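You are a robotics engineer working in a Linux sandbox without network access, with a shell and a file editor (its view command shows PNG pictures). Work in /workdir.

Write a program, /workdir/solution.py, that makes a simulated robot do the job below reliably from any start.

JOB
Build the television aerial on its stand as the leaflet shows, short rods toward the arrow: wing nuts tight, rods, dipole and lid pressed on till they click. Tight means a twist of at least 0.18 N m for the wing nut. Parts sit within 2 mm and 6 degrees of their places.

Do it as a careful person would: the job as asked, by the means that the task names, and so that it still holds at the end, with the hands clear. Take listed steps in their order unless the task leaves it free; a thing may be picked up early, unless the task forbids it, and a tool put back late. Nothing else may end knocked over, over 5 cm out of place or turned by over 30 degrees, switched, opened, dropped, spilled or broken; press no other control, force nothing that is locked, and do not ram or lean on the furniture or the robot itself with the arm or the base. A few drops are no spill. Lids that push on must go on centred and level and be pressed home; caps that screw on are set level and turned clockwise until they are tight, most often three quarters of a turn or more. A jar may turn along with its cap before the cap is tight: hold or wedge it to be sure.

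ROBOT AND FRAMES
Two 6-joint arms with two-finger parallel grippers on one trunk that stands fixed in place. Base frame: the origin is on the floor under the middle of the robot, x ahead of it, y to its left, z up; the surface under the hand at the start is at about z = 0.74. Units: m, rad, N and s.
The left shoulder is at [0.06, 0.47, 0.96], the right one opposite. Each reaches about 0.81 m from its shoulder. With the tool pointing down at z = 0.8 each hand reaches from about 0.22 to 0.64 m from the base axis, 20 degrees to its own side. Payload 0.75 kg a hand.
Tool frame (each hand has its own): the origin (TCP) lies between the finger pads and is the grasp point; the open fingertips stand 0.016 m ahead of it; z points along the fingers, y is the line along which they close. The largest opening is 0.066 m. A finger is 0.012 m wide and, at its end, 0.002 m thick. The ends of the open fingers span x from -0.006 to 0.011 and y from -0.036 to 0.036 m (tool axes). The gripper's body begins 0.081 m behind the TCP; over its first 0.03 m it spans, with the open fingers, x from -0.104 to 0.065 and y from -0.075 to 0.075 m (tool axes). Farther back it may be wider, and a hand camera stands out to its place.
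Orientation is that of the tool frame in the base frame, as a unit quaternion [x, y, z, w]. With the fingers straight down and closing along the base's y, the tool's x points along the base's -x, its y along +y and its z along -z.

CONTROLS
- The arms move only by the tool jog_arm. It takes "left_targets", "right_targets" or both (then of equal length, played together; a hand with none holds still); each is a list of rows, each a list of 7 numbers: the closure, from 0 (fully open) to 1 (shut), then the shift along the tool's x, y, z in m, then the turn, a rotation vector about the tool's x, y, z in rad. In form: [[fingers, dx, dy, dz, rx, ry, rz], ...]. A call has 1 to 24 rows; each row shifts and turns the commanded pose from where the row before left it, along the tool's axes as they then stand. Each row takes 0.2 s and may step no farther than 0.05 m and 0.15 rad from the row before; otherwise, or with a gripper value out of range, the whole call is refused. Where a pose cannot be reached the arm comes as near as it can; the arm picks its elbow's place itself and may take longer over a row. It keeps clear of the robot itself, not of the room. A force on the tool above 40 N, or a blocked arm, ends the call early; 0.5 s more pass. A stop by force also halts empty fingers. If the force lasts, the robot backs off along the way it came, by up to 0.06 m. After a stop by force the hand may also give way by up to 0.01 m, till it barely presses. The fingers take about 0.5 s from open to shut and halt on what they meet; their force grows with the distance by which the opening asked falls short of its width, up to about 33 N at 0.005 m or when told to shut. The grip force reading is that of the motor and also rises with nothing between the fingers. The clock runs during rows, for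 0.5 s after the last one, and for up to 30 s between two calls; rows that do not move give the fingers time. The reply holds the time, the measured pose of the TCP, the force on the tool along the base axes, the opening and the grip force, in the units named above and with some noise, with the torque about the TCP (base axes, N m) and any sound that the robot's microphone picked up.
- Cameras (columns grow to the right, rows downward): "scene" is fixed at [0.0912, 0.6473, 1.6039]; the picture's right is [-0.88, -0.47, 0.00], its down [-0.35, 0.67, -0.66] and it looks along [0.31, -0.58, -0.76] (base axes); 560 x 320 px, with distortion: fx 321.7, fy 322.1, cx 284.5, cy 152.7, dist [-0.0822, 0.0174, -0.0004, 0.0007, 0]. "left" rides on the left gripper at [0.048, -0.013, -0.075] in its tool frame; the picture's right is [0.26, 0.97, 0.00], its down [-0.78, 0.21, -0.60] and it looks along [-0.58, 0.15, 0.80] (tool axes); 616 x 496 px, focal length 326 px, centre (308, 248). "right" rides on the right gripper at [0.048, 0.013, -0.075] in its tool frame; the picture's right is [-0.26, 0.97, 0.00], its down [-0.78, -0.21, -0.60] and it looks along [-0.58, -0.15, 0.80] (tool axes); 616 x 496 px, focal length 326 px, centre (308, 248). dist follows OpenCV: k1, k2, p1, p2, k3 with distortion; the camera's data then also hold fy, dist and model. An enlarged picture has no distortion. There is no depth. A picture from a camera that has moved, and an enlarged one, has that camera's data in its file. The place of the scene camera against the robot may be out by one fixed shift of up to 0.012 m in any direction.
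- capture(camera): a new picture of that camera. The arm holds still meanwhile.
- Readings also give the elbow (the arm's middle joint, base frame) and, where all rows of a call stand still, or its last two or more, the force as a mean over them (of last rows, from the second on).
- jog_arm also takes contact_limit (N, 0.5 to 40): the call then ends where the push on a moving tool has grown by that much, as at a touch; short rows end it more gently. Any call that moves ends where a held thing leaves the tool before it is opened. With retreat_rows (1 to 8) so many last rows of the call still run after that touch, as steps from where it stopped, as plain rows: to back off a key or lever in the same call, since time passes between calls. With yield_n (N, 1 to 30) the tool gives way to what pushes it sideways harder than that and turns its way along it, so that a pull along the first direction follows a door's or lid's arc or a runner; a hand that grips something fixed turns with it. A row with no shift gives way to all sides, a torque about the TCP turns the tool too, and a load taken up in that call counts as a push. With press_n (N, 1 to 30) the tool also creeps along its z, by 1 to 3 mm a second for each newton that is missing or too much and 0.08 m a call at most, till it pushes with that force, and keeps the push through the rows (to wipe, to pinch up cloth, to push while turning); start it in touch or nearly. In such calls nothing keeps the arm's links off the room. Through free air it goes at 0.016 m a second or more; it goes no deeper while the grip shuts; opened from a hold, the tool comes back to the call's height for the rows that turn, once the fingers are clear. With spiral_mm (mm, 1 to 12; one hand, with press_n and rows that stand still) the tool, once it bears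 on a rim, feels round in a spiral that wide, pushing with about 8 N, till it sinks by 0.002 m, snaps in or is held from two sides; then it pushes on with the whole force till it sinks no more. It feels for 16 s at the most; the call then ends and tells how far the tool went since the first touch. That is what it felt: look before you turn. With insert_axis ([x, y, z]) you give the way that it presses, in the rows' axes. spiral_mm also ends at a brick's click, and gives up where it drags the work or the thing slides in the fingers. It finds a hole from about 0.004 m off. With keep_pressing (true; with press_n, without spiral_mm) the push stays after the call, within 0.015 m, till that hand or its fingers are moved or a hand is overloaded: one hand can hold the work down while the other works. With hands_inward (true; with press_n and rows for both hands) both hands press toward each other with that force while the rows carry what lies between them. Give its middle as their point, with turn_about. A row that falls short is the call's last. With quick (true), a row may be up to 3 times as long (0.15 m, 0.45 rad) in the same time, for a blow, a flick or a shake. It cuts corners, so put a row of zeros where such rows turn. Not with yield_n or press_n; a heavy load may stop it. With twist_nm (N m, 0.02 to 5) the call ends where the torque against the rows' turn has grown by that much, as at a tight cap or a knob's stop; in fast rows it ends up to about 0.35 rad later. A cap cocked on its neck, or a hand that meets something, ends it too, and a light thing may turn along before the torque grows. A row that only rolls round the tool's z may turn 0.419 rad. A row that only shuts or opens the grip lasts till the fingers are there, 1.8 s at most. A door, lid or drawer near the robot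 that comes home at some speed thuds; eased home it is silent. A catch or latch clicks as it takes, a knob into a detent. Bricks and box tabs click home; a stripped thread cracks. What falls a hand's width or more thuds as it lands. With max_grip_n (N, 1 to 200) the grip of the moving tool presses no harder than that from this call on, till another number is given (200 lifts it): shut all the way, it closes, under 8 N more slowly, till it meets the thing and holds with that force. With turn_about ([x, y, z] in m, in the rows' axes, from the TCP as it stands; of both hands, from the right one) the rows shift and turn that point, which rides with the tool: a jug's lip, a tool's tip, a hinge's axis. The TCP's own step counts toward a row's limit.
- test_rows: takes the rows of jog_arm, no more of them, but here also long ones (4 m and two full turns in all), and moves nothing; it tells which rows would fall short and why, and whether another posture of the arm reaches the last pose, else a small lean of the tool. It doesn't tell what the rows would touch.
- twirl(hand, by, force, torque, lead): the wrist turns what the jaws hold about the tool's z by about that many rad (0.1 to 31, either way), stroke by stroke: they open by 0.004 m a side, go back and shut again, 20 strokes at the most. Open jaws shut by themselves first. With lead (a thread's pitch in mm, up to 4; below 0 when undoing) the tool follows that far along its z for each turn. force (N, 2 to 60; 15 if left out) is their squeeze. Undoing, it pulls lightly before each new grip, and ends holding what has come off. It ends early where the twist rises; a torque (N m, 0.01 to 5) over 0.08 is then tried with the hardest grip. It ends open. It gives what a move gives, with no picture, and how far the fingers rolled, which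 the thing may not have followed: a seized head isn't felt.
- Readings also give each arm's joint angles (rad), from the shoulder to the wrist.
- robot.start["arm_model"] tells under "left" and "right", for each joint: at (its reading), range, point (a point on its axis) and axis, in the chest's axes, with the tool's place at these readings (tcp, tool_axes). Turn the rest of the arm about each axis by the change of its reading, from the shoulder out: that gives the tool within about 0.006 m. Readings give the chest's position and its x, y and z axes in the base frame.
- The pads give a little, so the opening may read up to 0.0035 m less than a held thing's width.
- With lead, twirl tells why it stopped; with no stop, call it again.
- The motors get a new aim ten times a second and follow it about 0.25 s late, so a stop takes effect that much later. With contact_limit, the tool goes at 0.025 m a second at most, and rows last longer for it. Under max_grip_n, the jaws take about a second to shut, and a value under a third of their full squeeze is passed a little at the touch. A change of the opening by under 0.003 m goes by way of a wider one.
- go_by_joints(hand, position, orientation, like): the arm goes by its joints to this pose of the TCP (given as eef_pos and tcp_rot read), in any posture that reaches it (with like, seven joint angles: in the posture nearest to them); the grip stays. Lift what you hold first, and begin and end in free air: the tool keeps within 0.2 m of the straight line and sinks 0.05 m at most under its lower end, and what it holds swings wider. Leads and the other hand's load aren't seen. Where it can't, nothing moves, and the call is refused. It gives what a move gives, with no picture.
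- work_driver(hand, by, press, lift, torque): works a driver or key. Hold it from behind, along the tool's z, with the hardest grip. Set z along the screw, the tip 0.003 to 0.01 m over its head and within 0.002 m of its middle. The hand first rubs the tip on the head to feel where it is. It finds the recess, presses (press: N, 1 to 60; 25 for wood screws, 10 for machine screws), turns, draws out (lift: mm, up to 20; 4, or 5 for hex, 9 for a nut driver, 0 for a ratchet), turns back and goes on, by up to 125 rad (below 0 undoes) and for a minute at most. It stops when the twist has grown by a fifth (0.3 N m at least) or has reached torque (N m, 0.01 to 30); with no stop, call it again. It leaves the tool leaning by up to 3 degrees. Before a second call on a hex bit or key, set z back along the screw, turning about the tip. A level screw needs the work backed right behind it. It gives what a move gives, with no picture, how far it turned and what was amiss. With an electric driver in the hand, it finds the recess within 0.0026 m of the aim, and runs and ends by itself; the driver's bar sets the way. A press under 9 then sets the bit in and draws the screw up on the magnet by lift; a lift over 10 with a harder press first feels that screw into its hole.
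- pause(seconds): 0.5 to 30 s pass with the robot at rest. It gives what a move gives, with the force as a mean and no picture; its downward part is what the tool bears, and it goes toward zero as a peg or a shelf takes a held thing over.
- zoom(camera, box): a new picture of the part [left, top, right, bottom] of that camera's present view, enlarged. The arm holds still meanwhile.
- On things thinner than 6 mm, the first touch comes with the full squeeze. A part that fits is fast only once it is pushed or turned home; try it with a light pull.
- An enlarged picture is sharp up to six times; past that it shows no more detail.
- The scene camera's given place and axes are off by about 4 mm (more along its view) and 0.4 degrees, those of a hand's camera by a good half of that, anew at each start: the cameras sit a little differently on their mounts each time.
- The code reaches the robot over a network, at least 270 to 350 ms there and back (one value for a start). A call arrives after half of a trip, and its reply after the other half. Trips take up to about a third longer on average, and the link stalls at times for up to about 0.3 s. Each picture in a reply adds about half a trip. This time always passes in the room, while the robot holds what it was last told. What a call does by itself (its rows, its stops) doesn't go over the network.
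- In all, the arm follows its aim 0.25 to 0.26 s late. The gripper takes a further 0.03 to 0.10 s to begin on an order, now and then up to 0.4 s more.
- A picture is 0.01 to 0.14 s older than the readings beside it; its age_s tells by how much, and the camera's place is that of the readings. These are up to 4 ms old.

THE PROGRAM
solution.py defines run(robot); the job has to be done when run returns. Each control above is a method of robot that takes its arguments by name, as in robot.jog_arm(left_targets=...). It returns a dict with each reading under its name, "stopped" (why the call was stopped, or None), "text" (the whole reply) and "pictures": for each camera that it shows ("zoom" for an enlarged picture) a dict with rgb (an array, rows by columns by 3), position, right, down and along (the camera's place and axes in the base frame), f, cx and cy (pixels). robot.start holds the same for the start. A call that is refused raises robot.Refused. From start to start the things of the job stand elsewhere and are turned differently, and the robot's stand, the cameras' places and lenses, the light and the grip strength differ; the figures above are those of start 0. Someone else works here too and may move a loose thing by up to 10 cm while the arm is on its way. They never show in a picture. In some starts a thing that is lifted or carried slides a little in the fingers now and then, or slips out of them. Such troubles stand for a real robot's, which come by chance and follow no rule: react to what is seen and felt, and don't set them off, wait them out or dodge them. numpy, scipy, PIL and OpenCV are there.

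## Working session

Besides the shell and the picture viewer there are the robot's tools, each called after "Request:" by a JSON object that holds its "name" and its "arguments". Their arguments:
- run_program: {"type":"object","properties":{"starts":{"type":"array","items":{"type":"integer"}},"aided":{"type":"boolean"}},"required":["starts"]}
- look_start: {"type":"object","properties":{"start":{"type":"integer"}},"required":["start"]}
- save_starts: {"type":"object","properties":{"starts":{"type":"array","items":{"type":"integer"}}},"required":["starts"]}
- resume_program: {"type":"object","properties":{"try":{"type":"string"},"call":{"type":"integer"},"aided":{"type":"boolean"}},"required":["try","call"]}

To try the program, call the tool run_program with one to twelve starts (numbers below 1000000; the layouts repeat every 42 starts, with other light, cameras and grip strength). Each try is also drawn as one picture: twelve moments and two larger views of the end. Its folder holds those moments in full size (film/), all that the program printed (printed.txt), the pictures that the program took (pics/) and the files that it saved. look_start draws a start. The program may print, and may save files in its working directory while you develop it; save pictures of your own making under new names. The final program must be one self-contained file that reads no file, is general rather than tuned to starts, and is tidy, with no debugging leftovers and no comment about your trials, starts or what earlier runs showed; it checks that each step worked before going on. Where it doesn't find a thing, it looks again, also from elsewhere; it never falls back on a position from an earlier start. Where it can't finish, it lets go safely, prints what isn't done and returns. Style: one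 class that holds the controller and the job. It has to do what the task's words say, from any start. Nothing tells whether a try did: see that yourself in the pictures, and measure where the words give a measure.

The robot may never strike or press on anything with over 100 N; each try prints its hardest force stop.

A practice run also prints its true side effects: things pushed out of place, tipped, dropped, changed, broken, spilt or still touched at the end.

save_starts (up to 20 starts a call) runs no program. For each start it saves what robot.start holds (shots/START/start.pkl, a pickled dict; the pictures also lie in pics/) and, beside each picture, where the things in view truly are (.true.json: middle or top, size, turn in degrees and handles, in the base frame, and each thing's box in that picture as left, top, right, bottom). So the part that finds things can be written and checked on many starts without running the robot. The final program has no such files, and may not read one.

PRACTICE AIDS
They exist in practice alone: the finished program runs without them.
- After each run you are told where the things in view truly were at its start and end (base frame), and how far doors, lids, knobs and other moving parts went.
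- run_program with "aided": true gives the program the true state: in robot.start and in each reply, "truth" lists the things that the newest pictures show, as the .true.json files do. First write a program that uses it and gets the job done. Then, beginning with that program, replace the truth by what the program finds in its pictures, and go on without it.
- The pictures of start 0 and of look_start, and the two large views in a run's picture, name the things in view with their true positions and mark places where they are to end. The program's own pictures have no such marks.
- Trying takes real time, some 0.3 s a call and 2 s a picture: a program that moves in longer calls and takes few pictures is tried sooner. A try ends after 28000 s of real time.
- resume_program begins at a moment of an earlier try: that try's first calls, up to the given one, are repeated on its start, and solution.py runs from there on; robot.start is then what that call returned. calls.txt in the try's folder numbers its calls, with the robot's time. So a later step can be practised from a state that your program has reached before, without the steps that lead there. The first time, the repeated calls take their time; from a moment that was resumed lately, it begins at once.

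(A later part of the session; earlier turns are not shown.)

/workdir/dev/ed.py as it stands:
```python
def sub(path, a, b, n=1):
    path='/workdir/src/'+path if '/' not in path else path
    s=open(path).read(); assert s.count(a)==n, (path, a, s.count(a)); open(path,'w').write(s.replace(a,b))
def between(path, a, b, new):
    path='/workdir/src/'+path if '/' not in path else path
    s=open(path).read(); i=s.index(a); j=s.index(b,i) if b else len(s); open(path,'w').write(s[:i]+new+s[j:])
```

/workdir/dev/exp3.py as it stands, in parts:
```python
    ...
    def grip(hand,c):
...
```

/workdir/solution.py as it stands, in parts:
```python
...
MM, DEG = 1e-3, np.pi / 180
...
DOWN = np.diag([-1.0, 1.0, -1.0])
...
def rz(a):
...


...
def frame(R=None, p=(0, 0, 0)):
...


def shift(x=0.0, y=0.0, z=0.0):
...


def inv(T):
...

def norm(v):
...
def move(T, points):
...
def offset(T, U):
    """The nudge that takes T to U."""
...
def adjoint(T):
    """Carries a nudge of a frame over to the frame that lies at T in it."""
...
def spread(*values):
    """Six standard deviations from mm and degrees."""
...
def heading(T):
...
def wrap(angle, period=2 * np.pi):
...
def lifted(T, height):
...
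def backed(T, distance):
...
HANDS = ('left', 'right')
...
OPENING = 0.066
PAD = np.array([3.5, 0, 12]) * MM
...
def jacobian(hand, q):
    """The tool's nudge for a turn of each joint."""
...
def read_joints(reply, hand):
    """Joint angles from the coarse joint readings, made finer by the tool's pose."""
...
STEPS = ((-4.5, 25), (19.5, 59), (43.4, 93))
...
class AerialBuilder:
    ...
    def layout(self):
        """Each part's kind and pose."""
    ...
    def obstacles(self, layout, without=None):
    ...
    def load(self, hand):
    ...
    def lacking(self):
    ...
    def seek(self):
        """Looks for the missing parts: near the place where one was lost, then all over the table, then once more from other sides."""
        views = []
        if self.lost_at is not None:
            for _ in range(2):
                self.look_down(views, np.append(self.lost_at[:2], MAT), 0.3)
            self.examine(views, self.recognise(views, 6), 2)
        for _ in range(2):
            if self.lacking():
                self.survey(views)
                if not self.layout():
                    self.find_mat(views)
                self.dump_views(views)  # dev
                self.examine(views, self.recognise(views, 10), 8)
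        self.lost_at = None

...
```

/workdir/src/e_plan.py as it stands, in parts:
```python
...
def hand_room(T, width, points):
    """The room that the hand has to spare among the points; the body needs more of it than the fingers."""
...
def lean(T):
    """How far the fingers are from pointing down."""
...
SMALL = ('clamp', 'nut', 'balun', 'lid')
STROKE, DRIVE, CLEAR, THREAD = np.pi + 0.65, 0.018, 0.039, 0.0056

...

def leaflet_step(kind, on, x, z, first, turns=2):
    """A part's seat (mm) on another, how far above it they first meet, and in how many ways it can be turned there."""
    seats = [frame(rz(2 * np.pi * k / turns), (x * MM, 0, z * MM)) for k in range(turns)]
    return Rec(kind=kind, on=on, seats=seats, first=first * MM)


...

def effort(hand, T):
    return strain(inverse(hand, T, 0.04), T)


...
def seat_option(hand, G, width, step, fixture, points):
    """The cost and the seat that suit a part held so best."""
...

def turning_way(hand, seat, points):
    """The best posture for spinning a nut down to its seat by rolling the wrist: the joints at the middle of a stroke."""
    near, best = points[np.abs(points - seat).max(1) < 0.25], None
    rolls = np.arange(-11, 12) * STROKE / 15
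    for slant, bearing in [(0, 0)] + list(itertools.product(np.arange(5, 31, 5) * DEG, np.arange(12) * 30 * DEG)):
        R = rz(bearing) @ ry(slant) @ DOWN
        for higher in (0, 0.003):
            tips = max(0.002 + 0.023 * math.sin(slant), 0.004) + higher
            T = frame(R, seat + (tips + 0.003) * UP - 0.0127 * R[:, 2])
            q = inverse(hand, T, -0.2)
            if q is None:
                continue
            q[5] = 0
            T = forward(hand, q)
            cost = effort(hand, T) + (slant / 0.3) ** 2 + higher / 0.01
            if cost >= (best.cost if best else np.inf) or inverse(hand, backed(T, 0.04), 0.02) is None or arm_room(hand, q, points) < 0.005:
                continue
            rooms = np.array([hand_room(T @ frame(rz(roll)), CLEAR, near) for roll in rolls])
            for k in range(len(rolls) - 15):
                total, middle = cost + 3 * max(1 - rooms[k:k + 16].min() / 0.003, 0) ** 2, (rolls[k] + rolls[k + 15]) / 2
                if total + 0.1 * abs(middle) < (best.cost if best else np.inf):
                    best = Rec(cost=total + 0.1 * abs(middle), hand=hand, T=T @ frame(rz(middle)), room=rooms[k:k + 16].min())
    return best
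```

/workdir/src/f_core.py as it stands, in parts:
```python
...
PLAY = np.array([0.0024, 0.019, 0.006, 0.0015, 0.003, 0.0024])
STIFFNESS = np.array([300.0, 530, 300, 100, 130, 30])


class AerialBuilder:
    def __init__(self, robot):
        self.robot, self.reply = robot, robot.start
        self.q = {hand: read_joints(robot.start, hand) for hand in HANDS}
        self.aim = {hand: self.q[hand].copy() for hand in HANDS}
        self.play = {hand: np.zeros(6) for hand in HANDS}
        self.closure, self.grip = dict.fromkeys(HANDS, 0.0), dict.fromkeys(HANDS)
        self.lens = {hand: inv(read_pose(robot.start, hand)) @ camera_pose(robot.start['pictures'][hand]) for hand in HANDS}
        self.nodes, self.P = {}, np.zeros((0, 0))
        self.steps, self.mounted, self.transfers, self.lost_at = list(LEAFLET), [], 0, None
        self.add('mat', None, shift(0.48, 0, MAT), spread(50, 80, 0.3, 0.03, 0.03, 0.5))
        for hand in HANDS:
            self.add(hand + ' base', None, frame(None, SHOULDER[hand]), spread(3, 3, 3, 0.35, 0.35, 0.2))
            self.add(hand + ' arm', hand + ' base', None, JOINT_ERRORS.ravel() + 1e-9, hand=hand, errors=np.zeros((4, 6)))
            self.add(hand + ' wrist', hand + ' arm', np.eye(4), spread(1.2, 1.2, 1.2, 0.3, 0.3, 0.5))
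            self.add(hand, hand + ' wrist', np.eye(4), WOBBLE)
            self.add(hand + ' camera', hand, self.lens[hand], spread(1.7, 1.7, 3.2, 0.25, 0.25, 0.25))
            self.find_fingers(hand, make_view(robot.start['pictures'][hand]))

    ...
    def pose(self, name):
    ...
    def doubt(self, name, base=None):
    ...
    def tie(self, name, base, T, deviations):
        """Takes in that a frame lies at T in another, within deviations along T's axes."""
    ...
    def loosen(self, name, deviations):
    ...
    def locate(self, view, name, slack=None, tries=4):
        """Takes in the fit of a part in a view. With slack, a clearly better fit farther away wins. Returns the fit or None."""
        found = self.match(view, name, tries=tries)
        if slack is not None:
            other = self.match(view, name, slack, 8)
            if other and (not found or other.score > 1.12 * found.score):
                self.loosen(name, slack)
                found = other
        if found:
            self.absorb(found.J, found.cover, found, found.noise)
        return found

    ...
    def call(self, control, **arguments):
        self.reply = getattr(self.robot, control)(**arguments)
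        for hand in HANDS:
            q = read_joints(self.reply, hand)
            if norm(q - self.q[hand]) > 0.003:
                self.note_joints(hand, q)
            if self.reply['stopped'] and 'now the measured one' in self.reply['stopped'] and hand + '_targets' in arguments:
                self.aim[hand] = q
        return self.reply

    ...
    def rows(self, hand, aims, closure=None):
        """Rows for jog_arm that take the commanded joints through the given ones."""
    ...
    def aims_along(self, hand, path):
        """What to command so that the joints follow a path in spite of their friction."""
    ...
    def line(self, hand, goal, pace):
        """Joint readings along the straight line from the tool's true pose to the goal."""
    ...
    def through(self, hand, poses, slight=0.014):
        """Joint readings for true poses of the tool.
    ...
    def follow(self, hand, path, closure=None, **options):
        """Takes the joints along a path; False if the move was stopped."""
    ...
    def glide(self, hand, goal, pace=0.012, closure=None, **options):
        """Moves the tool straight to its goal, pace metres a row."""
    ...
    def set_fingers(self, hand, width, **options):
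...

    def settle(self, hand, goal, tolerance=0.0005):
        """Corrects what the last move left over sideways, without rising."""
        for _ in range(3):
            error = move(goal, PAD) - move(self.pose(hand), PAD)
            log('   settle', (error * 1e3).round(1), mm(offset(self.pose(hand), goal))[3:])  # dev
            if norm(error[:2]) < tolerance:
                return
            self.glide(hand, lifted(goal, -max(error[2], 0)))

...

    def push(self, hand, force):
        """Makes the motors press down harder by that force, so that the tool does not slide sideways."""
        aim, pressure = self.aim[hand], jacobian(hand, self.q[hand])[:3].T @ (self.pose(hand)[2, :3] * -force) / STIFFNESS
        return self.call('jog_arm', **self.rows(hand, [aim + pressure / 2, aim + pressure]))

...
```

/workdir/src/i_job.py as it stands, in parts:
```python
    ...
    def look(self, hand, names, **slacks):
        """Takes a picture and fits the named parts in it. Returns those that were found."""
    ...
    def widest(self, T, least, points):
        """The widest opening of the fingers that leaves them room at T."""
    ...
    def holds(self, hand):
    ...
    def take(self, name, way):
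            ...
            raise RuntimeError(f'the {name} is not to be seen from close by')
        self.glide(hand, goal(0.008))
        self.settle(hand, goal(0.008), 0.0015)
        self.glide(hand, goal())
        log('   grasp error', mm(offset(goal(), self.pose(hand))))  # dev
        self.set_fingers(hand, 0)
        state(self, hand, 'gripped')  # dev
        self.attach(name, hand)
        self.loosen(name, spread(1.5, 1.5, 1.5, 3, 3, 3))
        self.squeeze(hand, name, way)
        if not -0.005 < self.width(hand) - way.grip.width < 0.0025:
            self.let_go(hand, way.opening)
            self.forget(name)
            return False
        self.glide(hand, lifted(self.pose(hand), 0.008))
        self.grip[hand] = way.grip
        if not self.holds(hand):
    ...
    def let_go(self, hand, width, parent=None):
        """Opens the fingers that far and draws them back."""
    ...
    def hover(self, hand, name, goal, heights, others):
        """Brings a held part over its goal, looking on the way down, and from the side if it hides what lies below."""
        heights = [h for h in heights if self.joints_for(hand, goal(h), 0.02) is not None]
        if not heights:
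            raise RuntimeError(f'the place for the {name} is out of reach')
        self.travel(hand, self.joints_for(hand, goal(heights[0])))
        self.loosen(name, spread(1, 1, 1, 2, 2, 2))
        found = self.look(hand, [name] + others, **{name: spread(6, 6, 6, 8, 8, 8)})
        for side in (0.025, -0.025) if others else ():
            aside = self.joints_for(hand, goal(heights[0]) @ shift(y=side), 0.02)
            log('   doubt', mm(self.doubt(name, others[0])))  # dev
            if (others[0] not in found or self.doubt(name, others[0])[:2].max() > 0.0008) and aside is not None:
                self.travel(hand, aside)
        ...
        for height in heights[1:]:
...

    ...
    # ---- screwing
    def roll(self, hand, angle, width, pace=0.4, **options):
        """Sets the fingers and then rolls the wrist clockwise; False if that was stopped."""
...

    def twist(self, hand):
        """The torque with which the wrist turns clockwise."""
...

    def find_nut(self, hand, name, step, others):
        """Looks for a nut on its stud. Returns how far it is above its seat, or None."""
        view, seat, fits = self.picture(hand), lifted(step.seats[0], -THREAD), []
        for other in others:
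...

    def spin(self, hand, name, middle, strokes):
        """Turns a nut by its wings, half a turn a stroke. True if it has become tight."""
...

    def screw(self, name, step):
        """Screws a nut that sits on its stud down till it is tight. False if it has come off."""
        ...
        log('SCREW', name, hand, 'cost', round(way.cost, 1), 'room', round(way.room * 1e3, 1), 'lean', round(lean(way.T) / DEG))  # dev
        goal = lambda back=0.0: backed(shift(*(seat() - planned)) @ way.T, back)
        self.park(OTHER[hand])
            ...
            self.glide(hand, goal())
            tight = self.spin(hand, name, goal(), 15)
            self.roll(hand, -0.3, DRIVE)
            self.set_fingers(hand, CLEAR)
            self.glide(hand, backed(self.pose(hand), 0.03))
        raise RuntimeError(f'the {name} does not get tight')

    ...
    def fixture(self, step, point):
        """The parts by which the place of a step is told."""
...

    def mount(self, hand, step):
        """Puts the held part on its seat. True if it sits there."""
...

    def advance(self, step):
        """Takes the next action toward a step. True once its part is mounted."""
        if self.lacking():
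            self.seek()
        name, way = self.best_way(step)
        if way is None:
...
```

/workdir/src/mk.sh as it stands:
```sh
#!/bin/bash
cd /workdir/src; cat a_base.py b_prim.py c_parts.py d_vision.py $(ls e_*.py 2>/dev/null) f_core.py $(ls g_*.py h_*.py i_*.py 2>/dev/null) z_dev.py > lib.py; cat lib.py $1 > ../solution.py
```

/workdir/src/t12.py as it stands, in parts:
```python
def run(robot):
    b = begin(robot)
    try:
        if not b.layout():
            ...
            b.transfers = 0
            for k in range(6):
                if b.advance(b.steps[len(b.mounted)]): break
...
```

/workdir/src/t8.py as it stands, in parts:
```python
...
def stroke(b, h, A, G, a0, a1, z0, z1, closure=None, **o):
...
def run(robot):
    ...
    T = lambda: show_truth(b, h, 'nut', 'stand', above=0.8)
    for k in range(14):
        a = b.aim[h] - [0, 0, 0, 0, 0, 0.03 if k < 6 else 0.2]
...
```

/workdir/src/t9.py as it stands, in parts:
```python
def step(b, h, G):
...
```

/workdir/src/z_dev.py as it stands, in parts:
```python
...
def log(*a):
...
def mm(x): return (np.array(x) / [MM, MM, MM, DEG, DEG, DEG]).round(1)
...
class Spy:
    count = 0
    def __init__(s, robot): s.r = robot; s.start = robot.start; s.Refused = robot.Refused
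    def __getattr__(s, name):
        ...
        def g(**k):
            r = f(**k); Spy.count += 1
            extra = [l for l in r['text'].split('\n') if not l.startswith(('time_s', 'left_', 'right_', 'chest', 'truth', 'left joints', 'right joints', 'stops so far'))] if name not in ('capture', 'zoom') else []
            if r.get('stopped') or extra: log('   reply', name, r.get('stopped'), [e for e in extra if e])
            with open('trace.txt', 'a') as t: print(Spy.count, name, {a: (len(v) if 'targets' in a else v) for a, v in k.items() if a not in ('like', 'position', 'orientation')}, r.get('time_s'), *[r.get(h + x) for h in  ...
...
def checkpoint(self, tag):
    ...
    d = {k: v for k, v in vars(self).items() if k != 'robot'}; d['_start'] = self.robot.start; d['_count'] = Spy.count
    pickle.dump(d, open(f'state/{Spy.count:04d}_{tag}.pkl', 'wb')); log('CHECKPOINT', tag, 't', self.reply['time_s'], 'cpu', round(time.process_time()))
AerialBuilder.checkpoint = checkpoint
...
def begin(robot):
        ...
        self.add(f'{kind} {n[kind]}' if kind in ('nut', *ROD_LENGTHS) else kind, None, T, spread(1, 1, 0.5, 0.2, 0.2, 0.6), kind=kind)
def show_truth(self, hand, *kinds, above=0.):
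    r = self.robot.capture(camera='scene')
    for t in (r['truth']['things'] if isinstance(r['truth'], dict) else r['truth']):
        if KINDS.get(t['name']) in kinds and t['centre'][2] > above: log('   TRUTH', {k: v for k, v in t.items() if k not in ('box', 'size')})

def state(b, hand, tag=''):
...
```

```bash
cd /workdir; cat > dev/e1.py <<'EOF'
exec(open('/workdir/dev/ed.py').read())
# core
between('f_core.py', "    def settle(self", "    def push(self", '''    def ease(self, hand, goal, joints):
        """A short move by those joints alone that takes the foot of the load, or the fingertips, to where the goal has them."""
        T, q = self.pose(hand), self.q[hand].copy()
        W = np.diag([1, 1, 1 if 1 in joints else 0.01, 0.01, 0.01, 0.1]) @ adjoint(frame(T[:3, :3].T)) @ adjoint(shift(*self.tip(hand)))
        q[joints] += np.linalg.lstsq((W @ jacobian(hand, q))[:, joints], W @ offset(T, goal), rcond=None)[0]
        return self.follow(hand, [q])

    def tip(self, hand):
        return self.nodes[self.load(hand)].T[:3, 3] if self.load(hand) else PAD

    def settle(self, hand, goal, tolerance=0.0005):
        """Corrects what the last move left over sideways. The wrist does it, for it has the least friction."""
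        for _ in range(4):
            error = move(goal, self.tip(hand)) - move(self.pose(hand), self.tip(hand))
            log('   settle', (error * 1e3).round(1), mm(offset(self.pose(hand), goal))[3:])  # dev
            if norm(error[:2]) < tolerance:
                return
            if norm(error[:2]) < 0.004:
                self.ease(hand, goal, [3, 4, 5])
            else:
                self.glide(hand, lifted(goal, -max(error[2], 0)))

    def bearing(self, hand):
        """The force with which the hand presses down."""
        return self.reply[hand + '_force'][2]

''')
sub('f_core.py', """        self.reply = getattr(self.robot, control)(**arguments)
        for hand in HANDS:
            q = read_joints(self.reply, hand)
            if norm(q - self.q[hand]) > 0.003:
""", """        self.reply = getattr(self.robot, control)(**arguments)
        self.clicked |= 'click' in self.reply['text']
        for hand in HANDS:
            q = read_joints(self.reply, hand)
            if hand + '_targets' in arguments or norm(q - self.q[hand]) > 0.003:
""")
sub('f_core.py', "self.steps, self.mounted, self.transfers, self.lost_at = list(LEAFLET), [], 0, None", "self.steps, self.mounted, self.transfers, self.lost_at, self.clicked = list(LEAFLET), [], 0, None, False")
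sub('f_core.py', "STIFFNESS = np.array([300.0, 530, 300, 100, 130, 30])\n", """STIFFNESS = np.array([300.0, 530, 300, 100, 130, 30])
PECKS = np.array([(0, 0), (0, 0), (0, -1), (0, 1), (-1, 0), (1, 0), (-1, -1), (1, 1), (1, -1), (-1, 1)]) * 1.2 * MM
""")
# plan
sub('e_plan.py', "STROKE, DRIVE, CLEAR, THREAD = np.pi + 0.65, 0.018, 0.039, 0.0056", "STROKE, DRIVE, CLEAR = np.pi + 0.65, 0.0115, 0.039")
between('e_plan.py', "def leaflet_step", "def effort", '''def leaflet_step(kind, on, x, z, first, turns=2, thread=0.0):
    """A part's seat (mm) on another, how far above it they first meet, in how many ways it can be turned there,
    and how far it is screwed down from there."""
    seats = [frame(rz(2 * np.pi * k / turns), (x * MM, 0, z * MM)) for k in range(turns)]
    return Rec(kind=kind, on=on, seats=seats, first=first * MM, thread=thread * MM, clicks=kind not in ('boom', 'clamp', 'bracket', 'nut'))


LEAFLET = [leaflet_step(*entry) for entry in (
    ('boom', 'stand', -10.1, 85.8, 26.2, 1), ('clamp', 'boom', 0, 6, 11.2),
    ('nut', 'boom', -25, 23.6, 2.6, 18, 5.6), ('nut', 'boom', 25, 23.6, 2.6, 18, 5.6),
    ('bracket', 'boom', -220.5, 5.5, 13, 1), ('nut', 'boom', -265, 25.4, 2.6, 18, 6.9),
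    ('dipole', 'boom', -125, 0.2, 14.8), ('balun', 'dipole', 0, 22, 8), ('lid', 'dipole', 0, 22, 6),
    *[('reflector', 'bracket', x, top - 9.1, 9.1) for x, top in STEPS],
    *[(kind, 'boom', x, 5.9, 9.1) for kind, places in (('red', (-68, 70)), ('yellow', (125, 180)), ('green', (235, 290))) for x in places])]


''')
sub('e_plan.py', "def turning_way(", '''def rolled(T, angle):
    """The tool's pose when the middle of the fingers is on the axis of T and they are rolled about it."""
    return T @ frame(rz(angle)) @ shift(x=-PAD[0])


def turning_way(''')
sub('e_plan.py', "hand_room(T @ frame(rz(roll)), CLEAR, near)", "hand_room(rolled(T, roll), CLEAR, near)")
# job
between('i_job.py', "    def roll(self", "    def twist(self", '''    def stroke(self, hand, middle, end, width, **options):
        """Sets the fingers and then rolls them about their middle to that angle; False if that was stopped."""
        start = offset(middle, self.pose(hand))[5]
        poses = [rolled(middle, angle) for angle in np.linspace(start, end, int(abs(end - start) / 0.4) + 2)[1:]]
        aims = [self.aim[hand]] + self.aims_along(hand, self.through(hand, poses, np.inf))
        return not self.call('jog_arm', **self.rows(hand, aims, 1 - width / OPENING), quick=True, **options)['stopped']

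''')
sub('i_job.py', "lifted(step.seats[0], -THREAD)", "lifted(step.seats[0], -step.thread)", 2)
between('i_job.py', "    def spin(self", "    def screw(self", '''    def spin(self, hand, name, middle):
        """Turns a nut by its hub and wings, half a turn a stroke. True if it has become tight."""
        angle = lambda: offset(middle, self.pose(hand))[5]
        self.stroke(hand, middle, wrap(heading(inv(middle) @ self.pose(name) @ frame(DOWN)), np.pi), CLEAR)
        for k in range(18):
            if angle() > np.pi / 2 - 0.25:
                self.stroke(hand, middle, angle() - np.pi, CLEAR)
            stopped = not self.stroke(hand, middle, np.pi / 2, DRIVE, twist_nm=0.3)
            state(self, hand, f'stroke {k} twist {self.twist(hand):.2f} off {mm(offset(rolled(middle, angle()), self.pose(hand)))}')  # dev
            if norm(offset(rolled(middle, angle()), self.pose(hand))[:2]) > 0.007:
                return False
            for _ in range(5 * stopped):
                if angle() < STROKE / 2 - 0.1:
                    self.stroke(hand, middle, angle() + 0.16, DRIVE)
                    state(self, hand, f'tighten twist {self.twist(hand):.2f} at {angle():.2f}')  # dev
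                    if self.twist(hand) > 0.4:
                        return True
        return False

''')
sub('i_job.py', "goal = lambda back=0.0: backed(shift(*(seat() - planned)) @ way.T, back)", "middle = lambda: shift(*(seat() - planned)) @ way.T\n        goal = lambda back=0.0: backed(rolled(middle(), 0), back)")
sub('i_job.py', """            tight = self.spin(hand, name, goal(), 15)
            self.roll(hand, -0.3, DRIVE)
            self.set_fingers(hand, CLEAR)
""", """            tight = self.spin(hand, name, middle())
            self.set_fingers(hand, CLEAR)
""")
between('i_job.py', "    def mount(self", "    def advance(self", '''    def lower(self, hand, goal, height, first):
        """Lowers a held part step by step until it bears on something, or is below its seat.

        Near a touch the shoulder does it: whether that sticks or slips, the part stays on its line."""
        stalls = 0
        while stalls < 3 and height() > -0.003:
            before = height()
            if 0.005 < before < first - 0.004:
                self.glide(hand, goal(max(before - 0.009, 0.002)))
            else:
                self.ease(hand, goal(min(before - 0.003, max(first - 0.002, before - 0.005))), [1, 3, 4, 5])
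            state(self, hand, f'lower {mm(offset(goal(0) @ self.nodes[self.load(hand)].T, self.pose(self.load(hand))))}')  # dev
            stalls = stalls + 1 if before - height() < 0.001 else 0
            if self.bearing(hand) > 7 or self.clicked:
                return

    def press(self, hand):
        """Presses down harder and harder until there is a click."""
        for _ in range(7):
            if self.clicked or self.bearing(hand) > 24:
                return
            self.push(hand, 4)
            state(self, hand, 'push')  # dev

    def insert(self, hand, name, step, seat, others):
        """Brings a part that hovers over its seat down on it. Where it is blocked, it tries the places round about."""
        height = lambda: offset(self.pose(step.on) @ seat, self.pose(name))[2]
        blocked, self.clicked = step.first, False
        for aside in PECKS:
            goal = lambda z: self.pose(step.on) @ seat @ shift(*aside, z) @ inv(self.nodes[name].T)
            self.settle(hand, goal(blocked + 0.005))
            self.lower(hand, goal, height, step.first)
            if step.clicks and height() < step.first - 0.003:
                self.press(hand)
            log('PECK', name, aside * 1e3, mm(offset(self.pose(step.on) @ seat, self.pose(name))), self.clicked); show_truth(self, hand, step.kind, above=0.8)  # dev
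            if self.clicked or height() < (0.0012 if step.thread or step.clicks else 0.003):
                return
            blocked = min(height(), step.first)
            self.glide(hand, goal(blocked + 0.009))
            if not self.holds(hand):
                raise RuntimeError(f'the {name} slipped out')
            self.glide(hand, goal(blocked + 0.006))
            self.loosen('stand', spread(0.5, 0.5, 0.1, 0.02, 0.02, 0.1))
            self.loosen(name, spread(0.3, 0.3, 0.5, 1, 1, 0.5))
            self.look(hand, [name] + others, **{name: spread(3, 3, 3, 5, 5, 5)})
        raise RuntimeError(f'the {name} does not go on')

    def mount(self, hand, step):
        """Puts the held part on its seat. True if it sits there."""
        name = self.load(hand)
        width, others = self.grip[hand].width, self.fixture(step, (self.pose(step.on) @ step.seats[0])[:3, 3])
        cost, seat = seat_option(hand, inv(self.nodes[name].T), width, step, self.pose(step.on), self.obstacles(self.layout(), name))
        log('mount', name, hand, 'cost', round(cost, 1), others)  # dev
        if cost == np.inf:
            cost, seat = seat_option(hand, self.grip[hand].G, width, step, self.pose(step.on), self.obstacles(self.layout(), name))
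        def goal(height):
            return lifted(self.pose(step.on) @ seat, height) @ inv(self.nodes[name].T)
        self.loosen('stand', spread(1, 1, 0.2, 0.05, 0.05, 0.3))
        self.hover(hand, name, goal, step.first + np.array([0.025, 0.007]), others)
        log('   doubt', mm(self.doubt(name, step.on)), 'lean', round(lean(self.pose(hand)) / DEG))  # dev
        self.checkpoint('hover ' + name)  # dev
        where = lambda: mm(offset(self.pose(step.on) @ seat, self.pose(name)))  # dev
        self.insert(hand, name, step, seat, others)
        self.let_go(hand, width + 0.008, step.on)
        if step.thread:
            self.checkpoint('set ' + name)  # dev
            if not self.screw(name, step):
                raise RuntimeError('nut lost')
        else:
            self.set_fingers(hand, self.widest(self.pose(hand), width + 0.008, self.obstacles(self.layout())))
            self.look(hand, others + [name], **{name: spread(4, 4, 5, 6, 6, 6)})
            log('PLACED', name, where(), mm(self.doubt(name, step.on)))
            show_truth(self, hand, step.kind, above=0.8)
            self.tie(name, step.on, seat, spread(0.4, 0.4, 0.4, 0.7, 0.7, 0.7))
        self.mounted.append(name)
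        return True

''')
sub('i_job.py', """        if self.lacking():
            self.seek()
        name, way""", """        if self.lost_at is not None:
            self.seek()
        name, way""")
sub('i_job.py', "self.loosen(name, spread(1.5, 1.5, 1.5, 3, 3, 3))", "self.loosen(name, spread(0.8, 0.8, 0.8, 3, 3, 3))")
sub('i_job.py', """        self.loosen(name, spread(1, 1, 1, 2, 2, 2))
        found = self.look(hand, [name] + others, **{name: spread(6, 6, 6, 8, 8, 8)})""", """        found = self.look(hand, [name] + others, **{name: spread(6, 6, 6, 8, 8, 8)})""")
sub('z_dev.py', """    for t in (r['truth']""", """    for t in ([] if 'truth' not in r else r['truth']""")
sub('z_dev.py', """def show_truth(self, hand, *kinds, above=0.):
""", """def show_truth(self, hand, *kinds, above=0.):
    if 'truth' not in self.robot.start: return
""")
sub('t12.py', "for k in range(6):", "for k in range(14):")
EOF
python dev/e1.py; grep -n "THREAD\|wiggle" src/[a-i]_*.py; ./src/mk.sh t12.py; python -c "
import ast;ast.parse(open('solution.py').read())"; for n in 0 2 3 4 5 6 8; do python - <<EOF
import pickle
s=pickle.load(open('/workdir/shots/$n/start.pkl','rb'))
import json,glob
t=json.load(open(glob.glob('/workdir/shots/$n/pics/*scene.true.json')[0]))
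t=t['things'] if isinstance(t,dict) else t
print($n,[(x['name'][-5:],x['centre'][:2],x['yaw']) for x in t if x['name'] in('aerial stand','aerial boom')])
EOF
done
```

```text
0 [('stand', [0.506, -0.027], -91.0), (' boom', [0.331, -0.027], -91.0)]
2 [('stand', [0.46, 0.115], -90.0), (' boom', [0.285, 0.113], -90.0)]
3 [('stand', [0.46, 0.015], -90.0), (' boom', [0.285, 0.013], -90.0)]
4 [('stand', [0.51, 0.065], -90.0), (' boom', [0.335, 0.063], -90.0)]
5 [('stand', [0.46, 0.015], -90.0), (' boom', [0.285, 0.013], -90.0)]
6 [('stand', [0.505, 0.075], -91.0), (' boom', [0.33, 0.075], -91.0)]
8 [('stand', [0.51, 0.065], -90.0), (' boom', [0.335, 0.063], -90.0)]
```

```bash
cd /workdir; cat > dev/e2.py <<'EOF'
exec(open('/workdir/dev/ed.py').read())
sub('f_core.py', "if other and (not found or other.score > 1.12 * found.score):", "if other and (not found or other.score > (1.12 if found.odd < 12 else 1) * found.score):")
sub('z_dev.py', "            r = f(**k); Spy.count += 1\n", "            r = f(**k); Spy.count += 1\n            if r.get('time_s', 0) > Spy.limit: raise KeyError('time limit')\n")
sub('z_dev.py', "    count = 0\n", "    count = 0; limit = 1e9\n")
sub('t12.py', "    b = begin(robot)\n", "    b = begin(robot); Spy.limit = 1300\n")
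sub('z_dev.py', "'cpu', round(time.process_time()))", "'cpu', round(time.process_time()), 'wall', time.strftime('%H:%M:%S'))")
EOF
python dev/e2.py; ./src/mk.sh t12.py
```

```text
(no output)
```

Request:
{"name": "run_program", "arguments": {"starts": [2,3,4,6], "aided": true}}

```text
start 2: the program ran to its end; ended at 327 s after 172 calls; force stops 0; side effects: uhf boom is still touched; picture: runs/032_start2/film.png
truly, at the start (base frame, m): aerial stand middle [0.46, 0.115, 0.803], turned -90.0 degrees; aerial boom middle [0.285, 0.113, 0.761], turned -90.0 degrees; boom clamp middle [0.337, 0.207, 0.753], turned -95.0 degrees; reflector bracket middle [0.355, 0.33, 0.793], turned -90.0 degrees; balun board middle [0.585, 0.104, 0.757], turned -14.0 degrees; wing nut middle [0.542, 0.171, 0.756], turned -105.0 degrees; wing nut middle [0.588, 0.338, 0.756], turned 28.0 degrees; wing nut middle [0.416, 0.372, 0.756], turned 33.0 degrees; folded dipole middle [0.355, -0.03, 0.761], turned 0.0 degrees; dipole lid middle [0.578, -0.057, 0.759], turned -175.0 degrees; reflector rod middle [0.406, 0.58, 0.751], turned -90.0 degrees; reflector rod middle [0.466, 0.525, 0.758], turned 96.0 degrees; reflector rod middle [0.445, 0.441, 0.758], turned -90.0 degrees; long director rod middle [0.34, -0.211, 0.758], turned -90.0 degrees; long director rod middle [0.614, -0.214, 0.751], turned -3.0 degrees; medium director rod middle [0.36, -0.251, 0.758], turned -94.0 degrees
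truly, at the end (base frame, m): aerial stand middle [0.468, 0.118, 0.804], turned -90.0 degrees; aerial boom middle [0.469, 0.116, 0.85], turned -90.0 degrees; boom clamp middle [0.338, 0.207, 0.753], turned -95.0 degrees; reflector bracket middle [0.356, 0.331, 0.793], turned -90.0 degrees; balun board middle [0.586, 0.104, 0.757], turned -14.0 degrees; wing nut middle [0.543, 0.171, 0.756], turned -105.0 degrees; wing nut middle [0.589, 0.338, 0.756], turned 28.0 degrees; wing nut middle [0.417, 0.372, 0.756], turned 33.0 degrees; folded dipole middle [0.356, -0.03, 0.761], turned 0.0 degrees; dipole lid middle [0.517, -0.121, 0.759], turned -179.0 degrees; reflector rod middle [0.406, 0.58, 0.751], turned -90.0 degrees; reflector rod middle [0.467, 0.525, 0.758], turned 96.0 degrees; reflector rod middle [0.446, 0.441, 0.758], turned -90.0 degrees; long director rod middle [0.341, -0.211, 0.758], turned -90.0 degrees; long director rod middle [0.614, -0.214, 0.751], turned -3.0 degrees; medium director rod middle [0.361, -0.251, 0.758], turned -94.0 degrees
^^^^^^^
  File "solution.py", line 1994, in advance
    return self.mount(way.hand, step)
           ~~~~~~~~~~^^^^^^^^^^^^^^^^
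  File "solution.py", line 1959, in mount
    self.insert(hand, name, step, seat, others)
    ~~~~~~~~~~~^^^^^^^^^^^^^^^^^^^^^^^^^^^^^^^^
  File "solution.py", line 1942, in insert
    raise RuntimeError(f'the {name} does not go on')
RuntimeError: the boom does not go on

start 3: the program ran to its end; ended at 466 s after 194 calls; force stops 0; side effects: none; picture: runs/032_start3/film.png
truly, at the start (base frame, m): aerial stand middle [0.46, 0.015, 0.803], turned -90.0 degrees; aerial boom middle [0.285, 0.013, 0.761], turned -90.0 degrees; boom clamp middle [0.355, 0.09, 0.753], turned -90.0 degrees; reflector bracket middle [0.355, 0.23, 0.793], turned -90.0 degrees; balun board middle [0.582, -0.206, 0.757], turned -100.0 degrees; wing nut middle [0.486, 0.292, 0.756], turned 89.0 degrees; wing nut middle [0.595, 0.178, 0.756], turned -116.0 degrees; wing nut middle [0.534, -0.047, 0.756], turned -32.0 degrees; folded dipole middle [0.357, -0.098, 0.761], turned 7.0 degrees; dipole lid middle [0.551, -0.133, 0.759], turned 150.0 degrees; reflector rod middle [0.445, 0.435, 0.758], turned -90.0 degrees; reflector rod middle [0.469, 0.378, 0.758], turned -89.0 degrees; reflector rod middle [0.445, 0.341, 0.758], turned -90.0 degrees; long director rod middle [0.434, -0.272, 0.758], turned -88.0 degrees; long director rod middle [0.51, -0.38, 0.758], turned 108.0 degrees; medium director rod middle [0.34, -0.358, 0.758], turned -90.0 degrees
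truly, at the end (base frame, m): aerial stand middle [0.459, 0.011, 0.803], turned -90.0 degrees; aerial boom middle [0.46, 0.033, 0.846], turned 90.0 degrees; boom clamp middle [0.46, 0.02, 0.844], turned 90.0 degrees; reflector bracket middle [0.355, 0.23, 0.793], turned -90.0 degrees; wing nut middle [0.486, 0.292, 0.756], turned 89.0 degrees; wing nut middle [0.595, 0.178, 0.756], turned -116.0 degrees; wing nut middle [0.459, -0.004, 0.861], turned 163.0 degrees; folded dipole middle [0.357, -0.098, 0.761], turned 7.0 degrees; dipole lid middle [0.551, -0.133, 0.759], turned 150.0 degrees; reflector rod middle [0.445, 0.435, 0.758], turned -90.0 degrees; reflector rod middle [0.469, 0.378, 0.758], turned -89.0 degrees; reflector rod middle [0.445, 0.341, 0.758], turned -90.0 degrees; job board middle [0.425, 0.015, 0.743], turned -90.0 degrees; aerial leaflet middle [0.745, 0.125, 0.873], turned -87.0 degrees; yellow cloth middle [0.511, 0.641, 0.758]
Traceback (most recent call last):
  File "solution.py", line 2082, in run
    if b.advance(b.steps[len(b.mounted)]): break
       ~~~~~~~~~^^^^^^^^^^^^^^^^^^^^^^^^^
  File "solution.py", line 1994, in advance
    return self.mount(way.hand, step)
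           ~~~~~~~~~~^^^^^^^^^^^^^^^^
  File "solution.py", line 1964, in mount
    raise RuntimeError('nut lost')
RuntimeError: nut lost

start 4: the program ran to its end; ended at 218 s after 77 calls; force stops 0; side effects: none; picture: runs/032_start4/film.png
truly, at the start (base frame, m): aerial stand middle [0.51, 0.065, 0.803], turned -90.0 degrees; aerial boom middle [0.335, 0.063, 0.761], turned -90.0 degrees; boom clamp middle [0.597, 0.108, 0.753], turned -81.0 degrees; reflector bracket middle [0.405, 0.28, 0.793], turned -90.0 degrees; balun board middle [0.494, -0.489, 0.75], turned 91.0 degrees; wing nut middle [0.429, 0.092, 0.756], turned -143.0 degrees; wing nut middle [0.636, 0.25, 0.756], turned 37.0 degrees; folded dipole middle [0.405, -0.08, 0.761], turned 0.0 degrees; dipole lid middle [0.615, -0.047, 0.759], turned -155.0 degrees; reflector rod middle [0.495, 0.485, 0.758], turned -90.0 degrees; reflector rod middle [0.495, 0.438, 0.758], turned -90.0 degrees; reflector rod middle [0.427, 0.535, 0.751], turned 91.0 degrees; long director rod middle [0.39, -0.261, 0.758], turned -90.0 degrees; long director rod middle [0.644, -0.373, 0.758], turned -41.0 degrees; medium director rod middle [0.482, -0.306, 0.758], turned 81.0 degrees; medium director rod middle [0.371, -0.469, 0.751], turned 86.0 degrees
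truly, at the end (base frame, m): aerial stand middle [0.51, 0.065, 0.803], turned -90.0 degrees; aerial boom middle [0.334, 0.059, 0.761], turned -91.0 degrees; boom clamp middle [0.577, 0.359, 0.753], turned -90.0 degrees; reflector bracket middle [0.405, 0.28, 0.793], turned -90.0 degrees; balun board middle [0.494, -0.489, 0.75], turned 91.0 degrees; wing nut middle [0.429, 0.092, 0.756], turned -143.0 degrees; wing nut middle [0.636, 0.25, 0.756], turned 37.0 degrees; folded dipole middle [0.405, -0.08, 0.761], turned 0.0 degrees; dipole lid middle [0.476, -0.212, 0.759], turned -90.0 degrees; reflector rod middle [0.495, 0.485, 0.758], turned -90.0 degrees; reflector rod middle [0.495, 0.438, 0.758], turned -90.0 degrees; reflector rod middle [0.427, 0.535, 0.751], turned 91.0 degrees; long director rod middle [0.39, -0.261, 0.758], turned -90.0 degrees; long director rod middle [0.644, -0.373, 0.758], turned -41.0 degrees; medium director rod middle [0.482, -0.306, 0.758], turned 81.0 degrees; medium director rod middle [0.371, -0.469, 0.751], turned 86.0 degrees
ers)
    ~~~~~~~~~~^^^^^^^^^^^^^^^^^^^^^^^^^^^^^^^^^^^^^^^^^^^^^^^^^^^^^^^^^^^^^^^^^
  File "solution.py", line 1786, in hover
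    self.travel(hand, self.joints_for(hand, goal(heights[0])))
    ~~~~~~~~~~~^^^^^^^^^^^^^^^^^^^^^^^^^^^^^^^^^^^^^^^^^^^^^^^
  File "solution.py", line 1493, in travel
    raise RuntimeError('the hand was stopped on its way')
RuntimeError: the hand was stopped on its way

start 6: the program ran to its end; ended at 423 s after 147 calls; force stops 0; side effects: none; picture: runs/032_start6/film.png
truly, at the start (base frame, m): aerial stand middle [0.505, 0.075, 0.803], turned -91.0 degrees; aerial boom middle [0.33, 0.075, 0.761], turned -91.0 degrees; boom clamp middle [0.627, 0.104, 0.753], turned -110.0 degrees; reflector bracket middle [0.402, 0.292, 0.793], turned -91.0 degrees; balun board middle [0.441, -0.345, 0.757], turned 117.0 degrees; wing nut middle [0.59, 0.247, 0.756], turned -15.0 degrees; wing nut middle [0.738, 0.305, 0.749], turned -164.0 degrees; wing nut middle [0.63, 0.202, 0.756], turned 0.0 degrees; folded dipole middle [0.399, -0.068, 0.761], turned -1.0 degrees; dipole lid middle [0.546, -0.142, 0.759], turned 129.0 degrees; reflector rod middle [0.564, 0.491, 0.758], turned 90.0 degrees; reflector rod middle [0.494, 0.449, 0.758], turned -91.0 degrees; reflector rod middle [0.494, 0.402, 0.758], turned -91.0 degrees; long director rod middle [0.382, -0.249, 0.758], turned -91.0 degrees; long director rod middle [0.59, -0.423, 0.751], turned 83.0 degrees; medium director rod middle [0.412, -0.413, 0.751], turned 89.0 degrees
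truly, at the end (base frame, m): aerial stand middle [0.505, 0.075, 0.803], turned -91.0 degrees; aerial boom middle [0.506, 0.072, 0.846], turned -91.0 degrees; boom clamp middle [0.7, 0.052, 0.746], turned -78.0 degrees; reflector bracket middle [0.402, 0.292, 0.793], turned -91.0 degrees; balun board middle [0.441, -0.345, 0.757], turned 117.0 degrees; wing nut middle [0.59, 0.247, 0.756], turned -15.0 degrees; wing nut middle [0.738, 0.305, 0.749], turned -164.0 degrees; wing nut middle [0.63, 0.202, 0.756], turned 0.0 degrees; folded dipole middle [0.399, -0.068, 0.761], turned -1.0 degrees; dipole lid middle [0.57, -0.198, 0.759], turned 89.0 degrees; reflector rod middle [0.564, 0.491, 0.758], turned 90.0 degrees; reflector rod middle [0.494, 0.449, 0.758], turned -91.0 degrees; reflector rod middle [0.494, 0.402, 0.758], turned -91.0 degrees; long director rod middle [0.382, -0.249, 0.758], turned -91.0 degrees; long director rod middle [0.59, -0.423, 0.751], turned 83.0 degrees; medium director rod middle [0.412, -0.413, 0.751], turned 89.0 degrees
Traceback (most recent call last):
  File "solution.py", line 2082, in run
    if b.advance(b.steps[len(b.mounted)]): break
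       ~~~~~~~~~^^^^^^^^^^^^^^^^^^^^^^^^^
  File "solution.py", line 1980, in advance
    raise RuntimeError(f'no way to take a {step.kind}')
RuntimeError: no way to take a clamp
```

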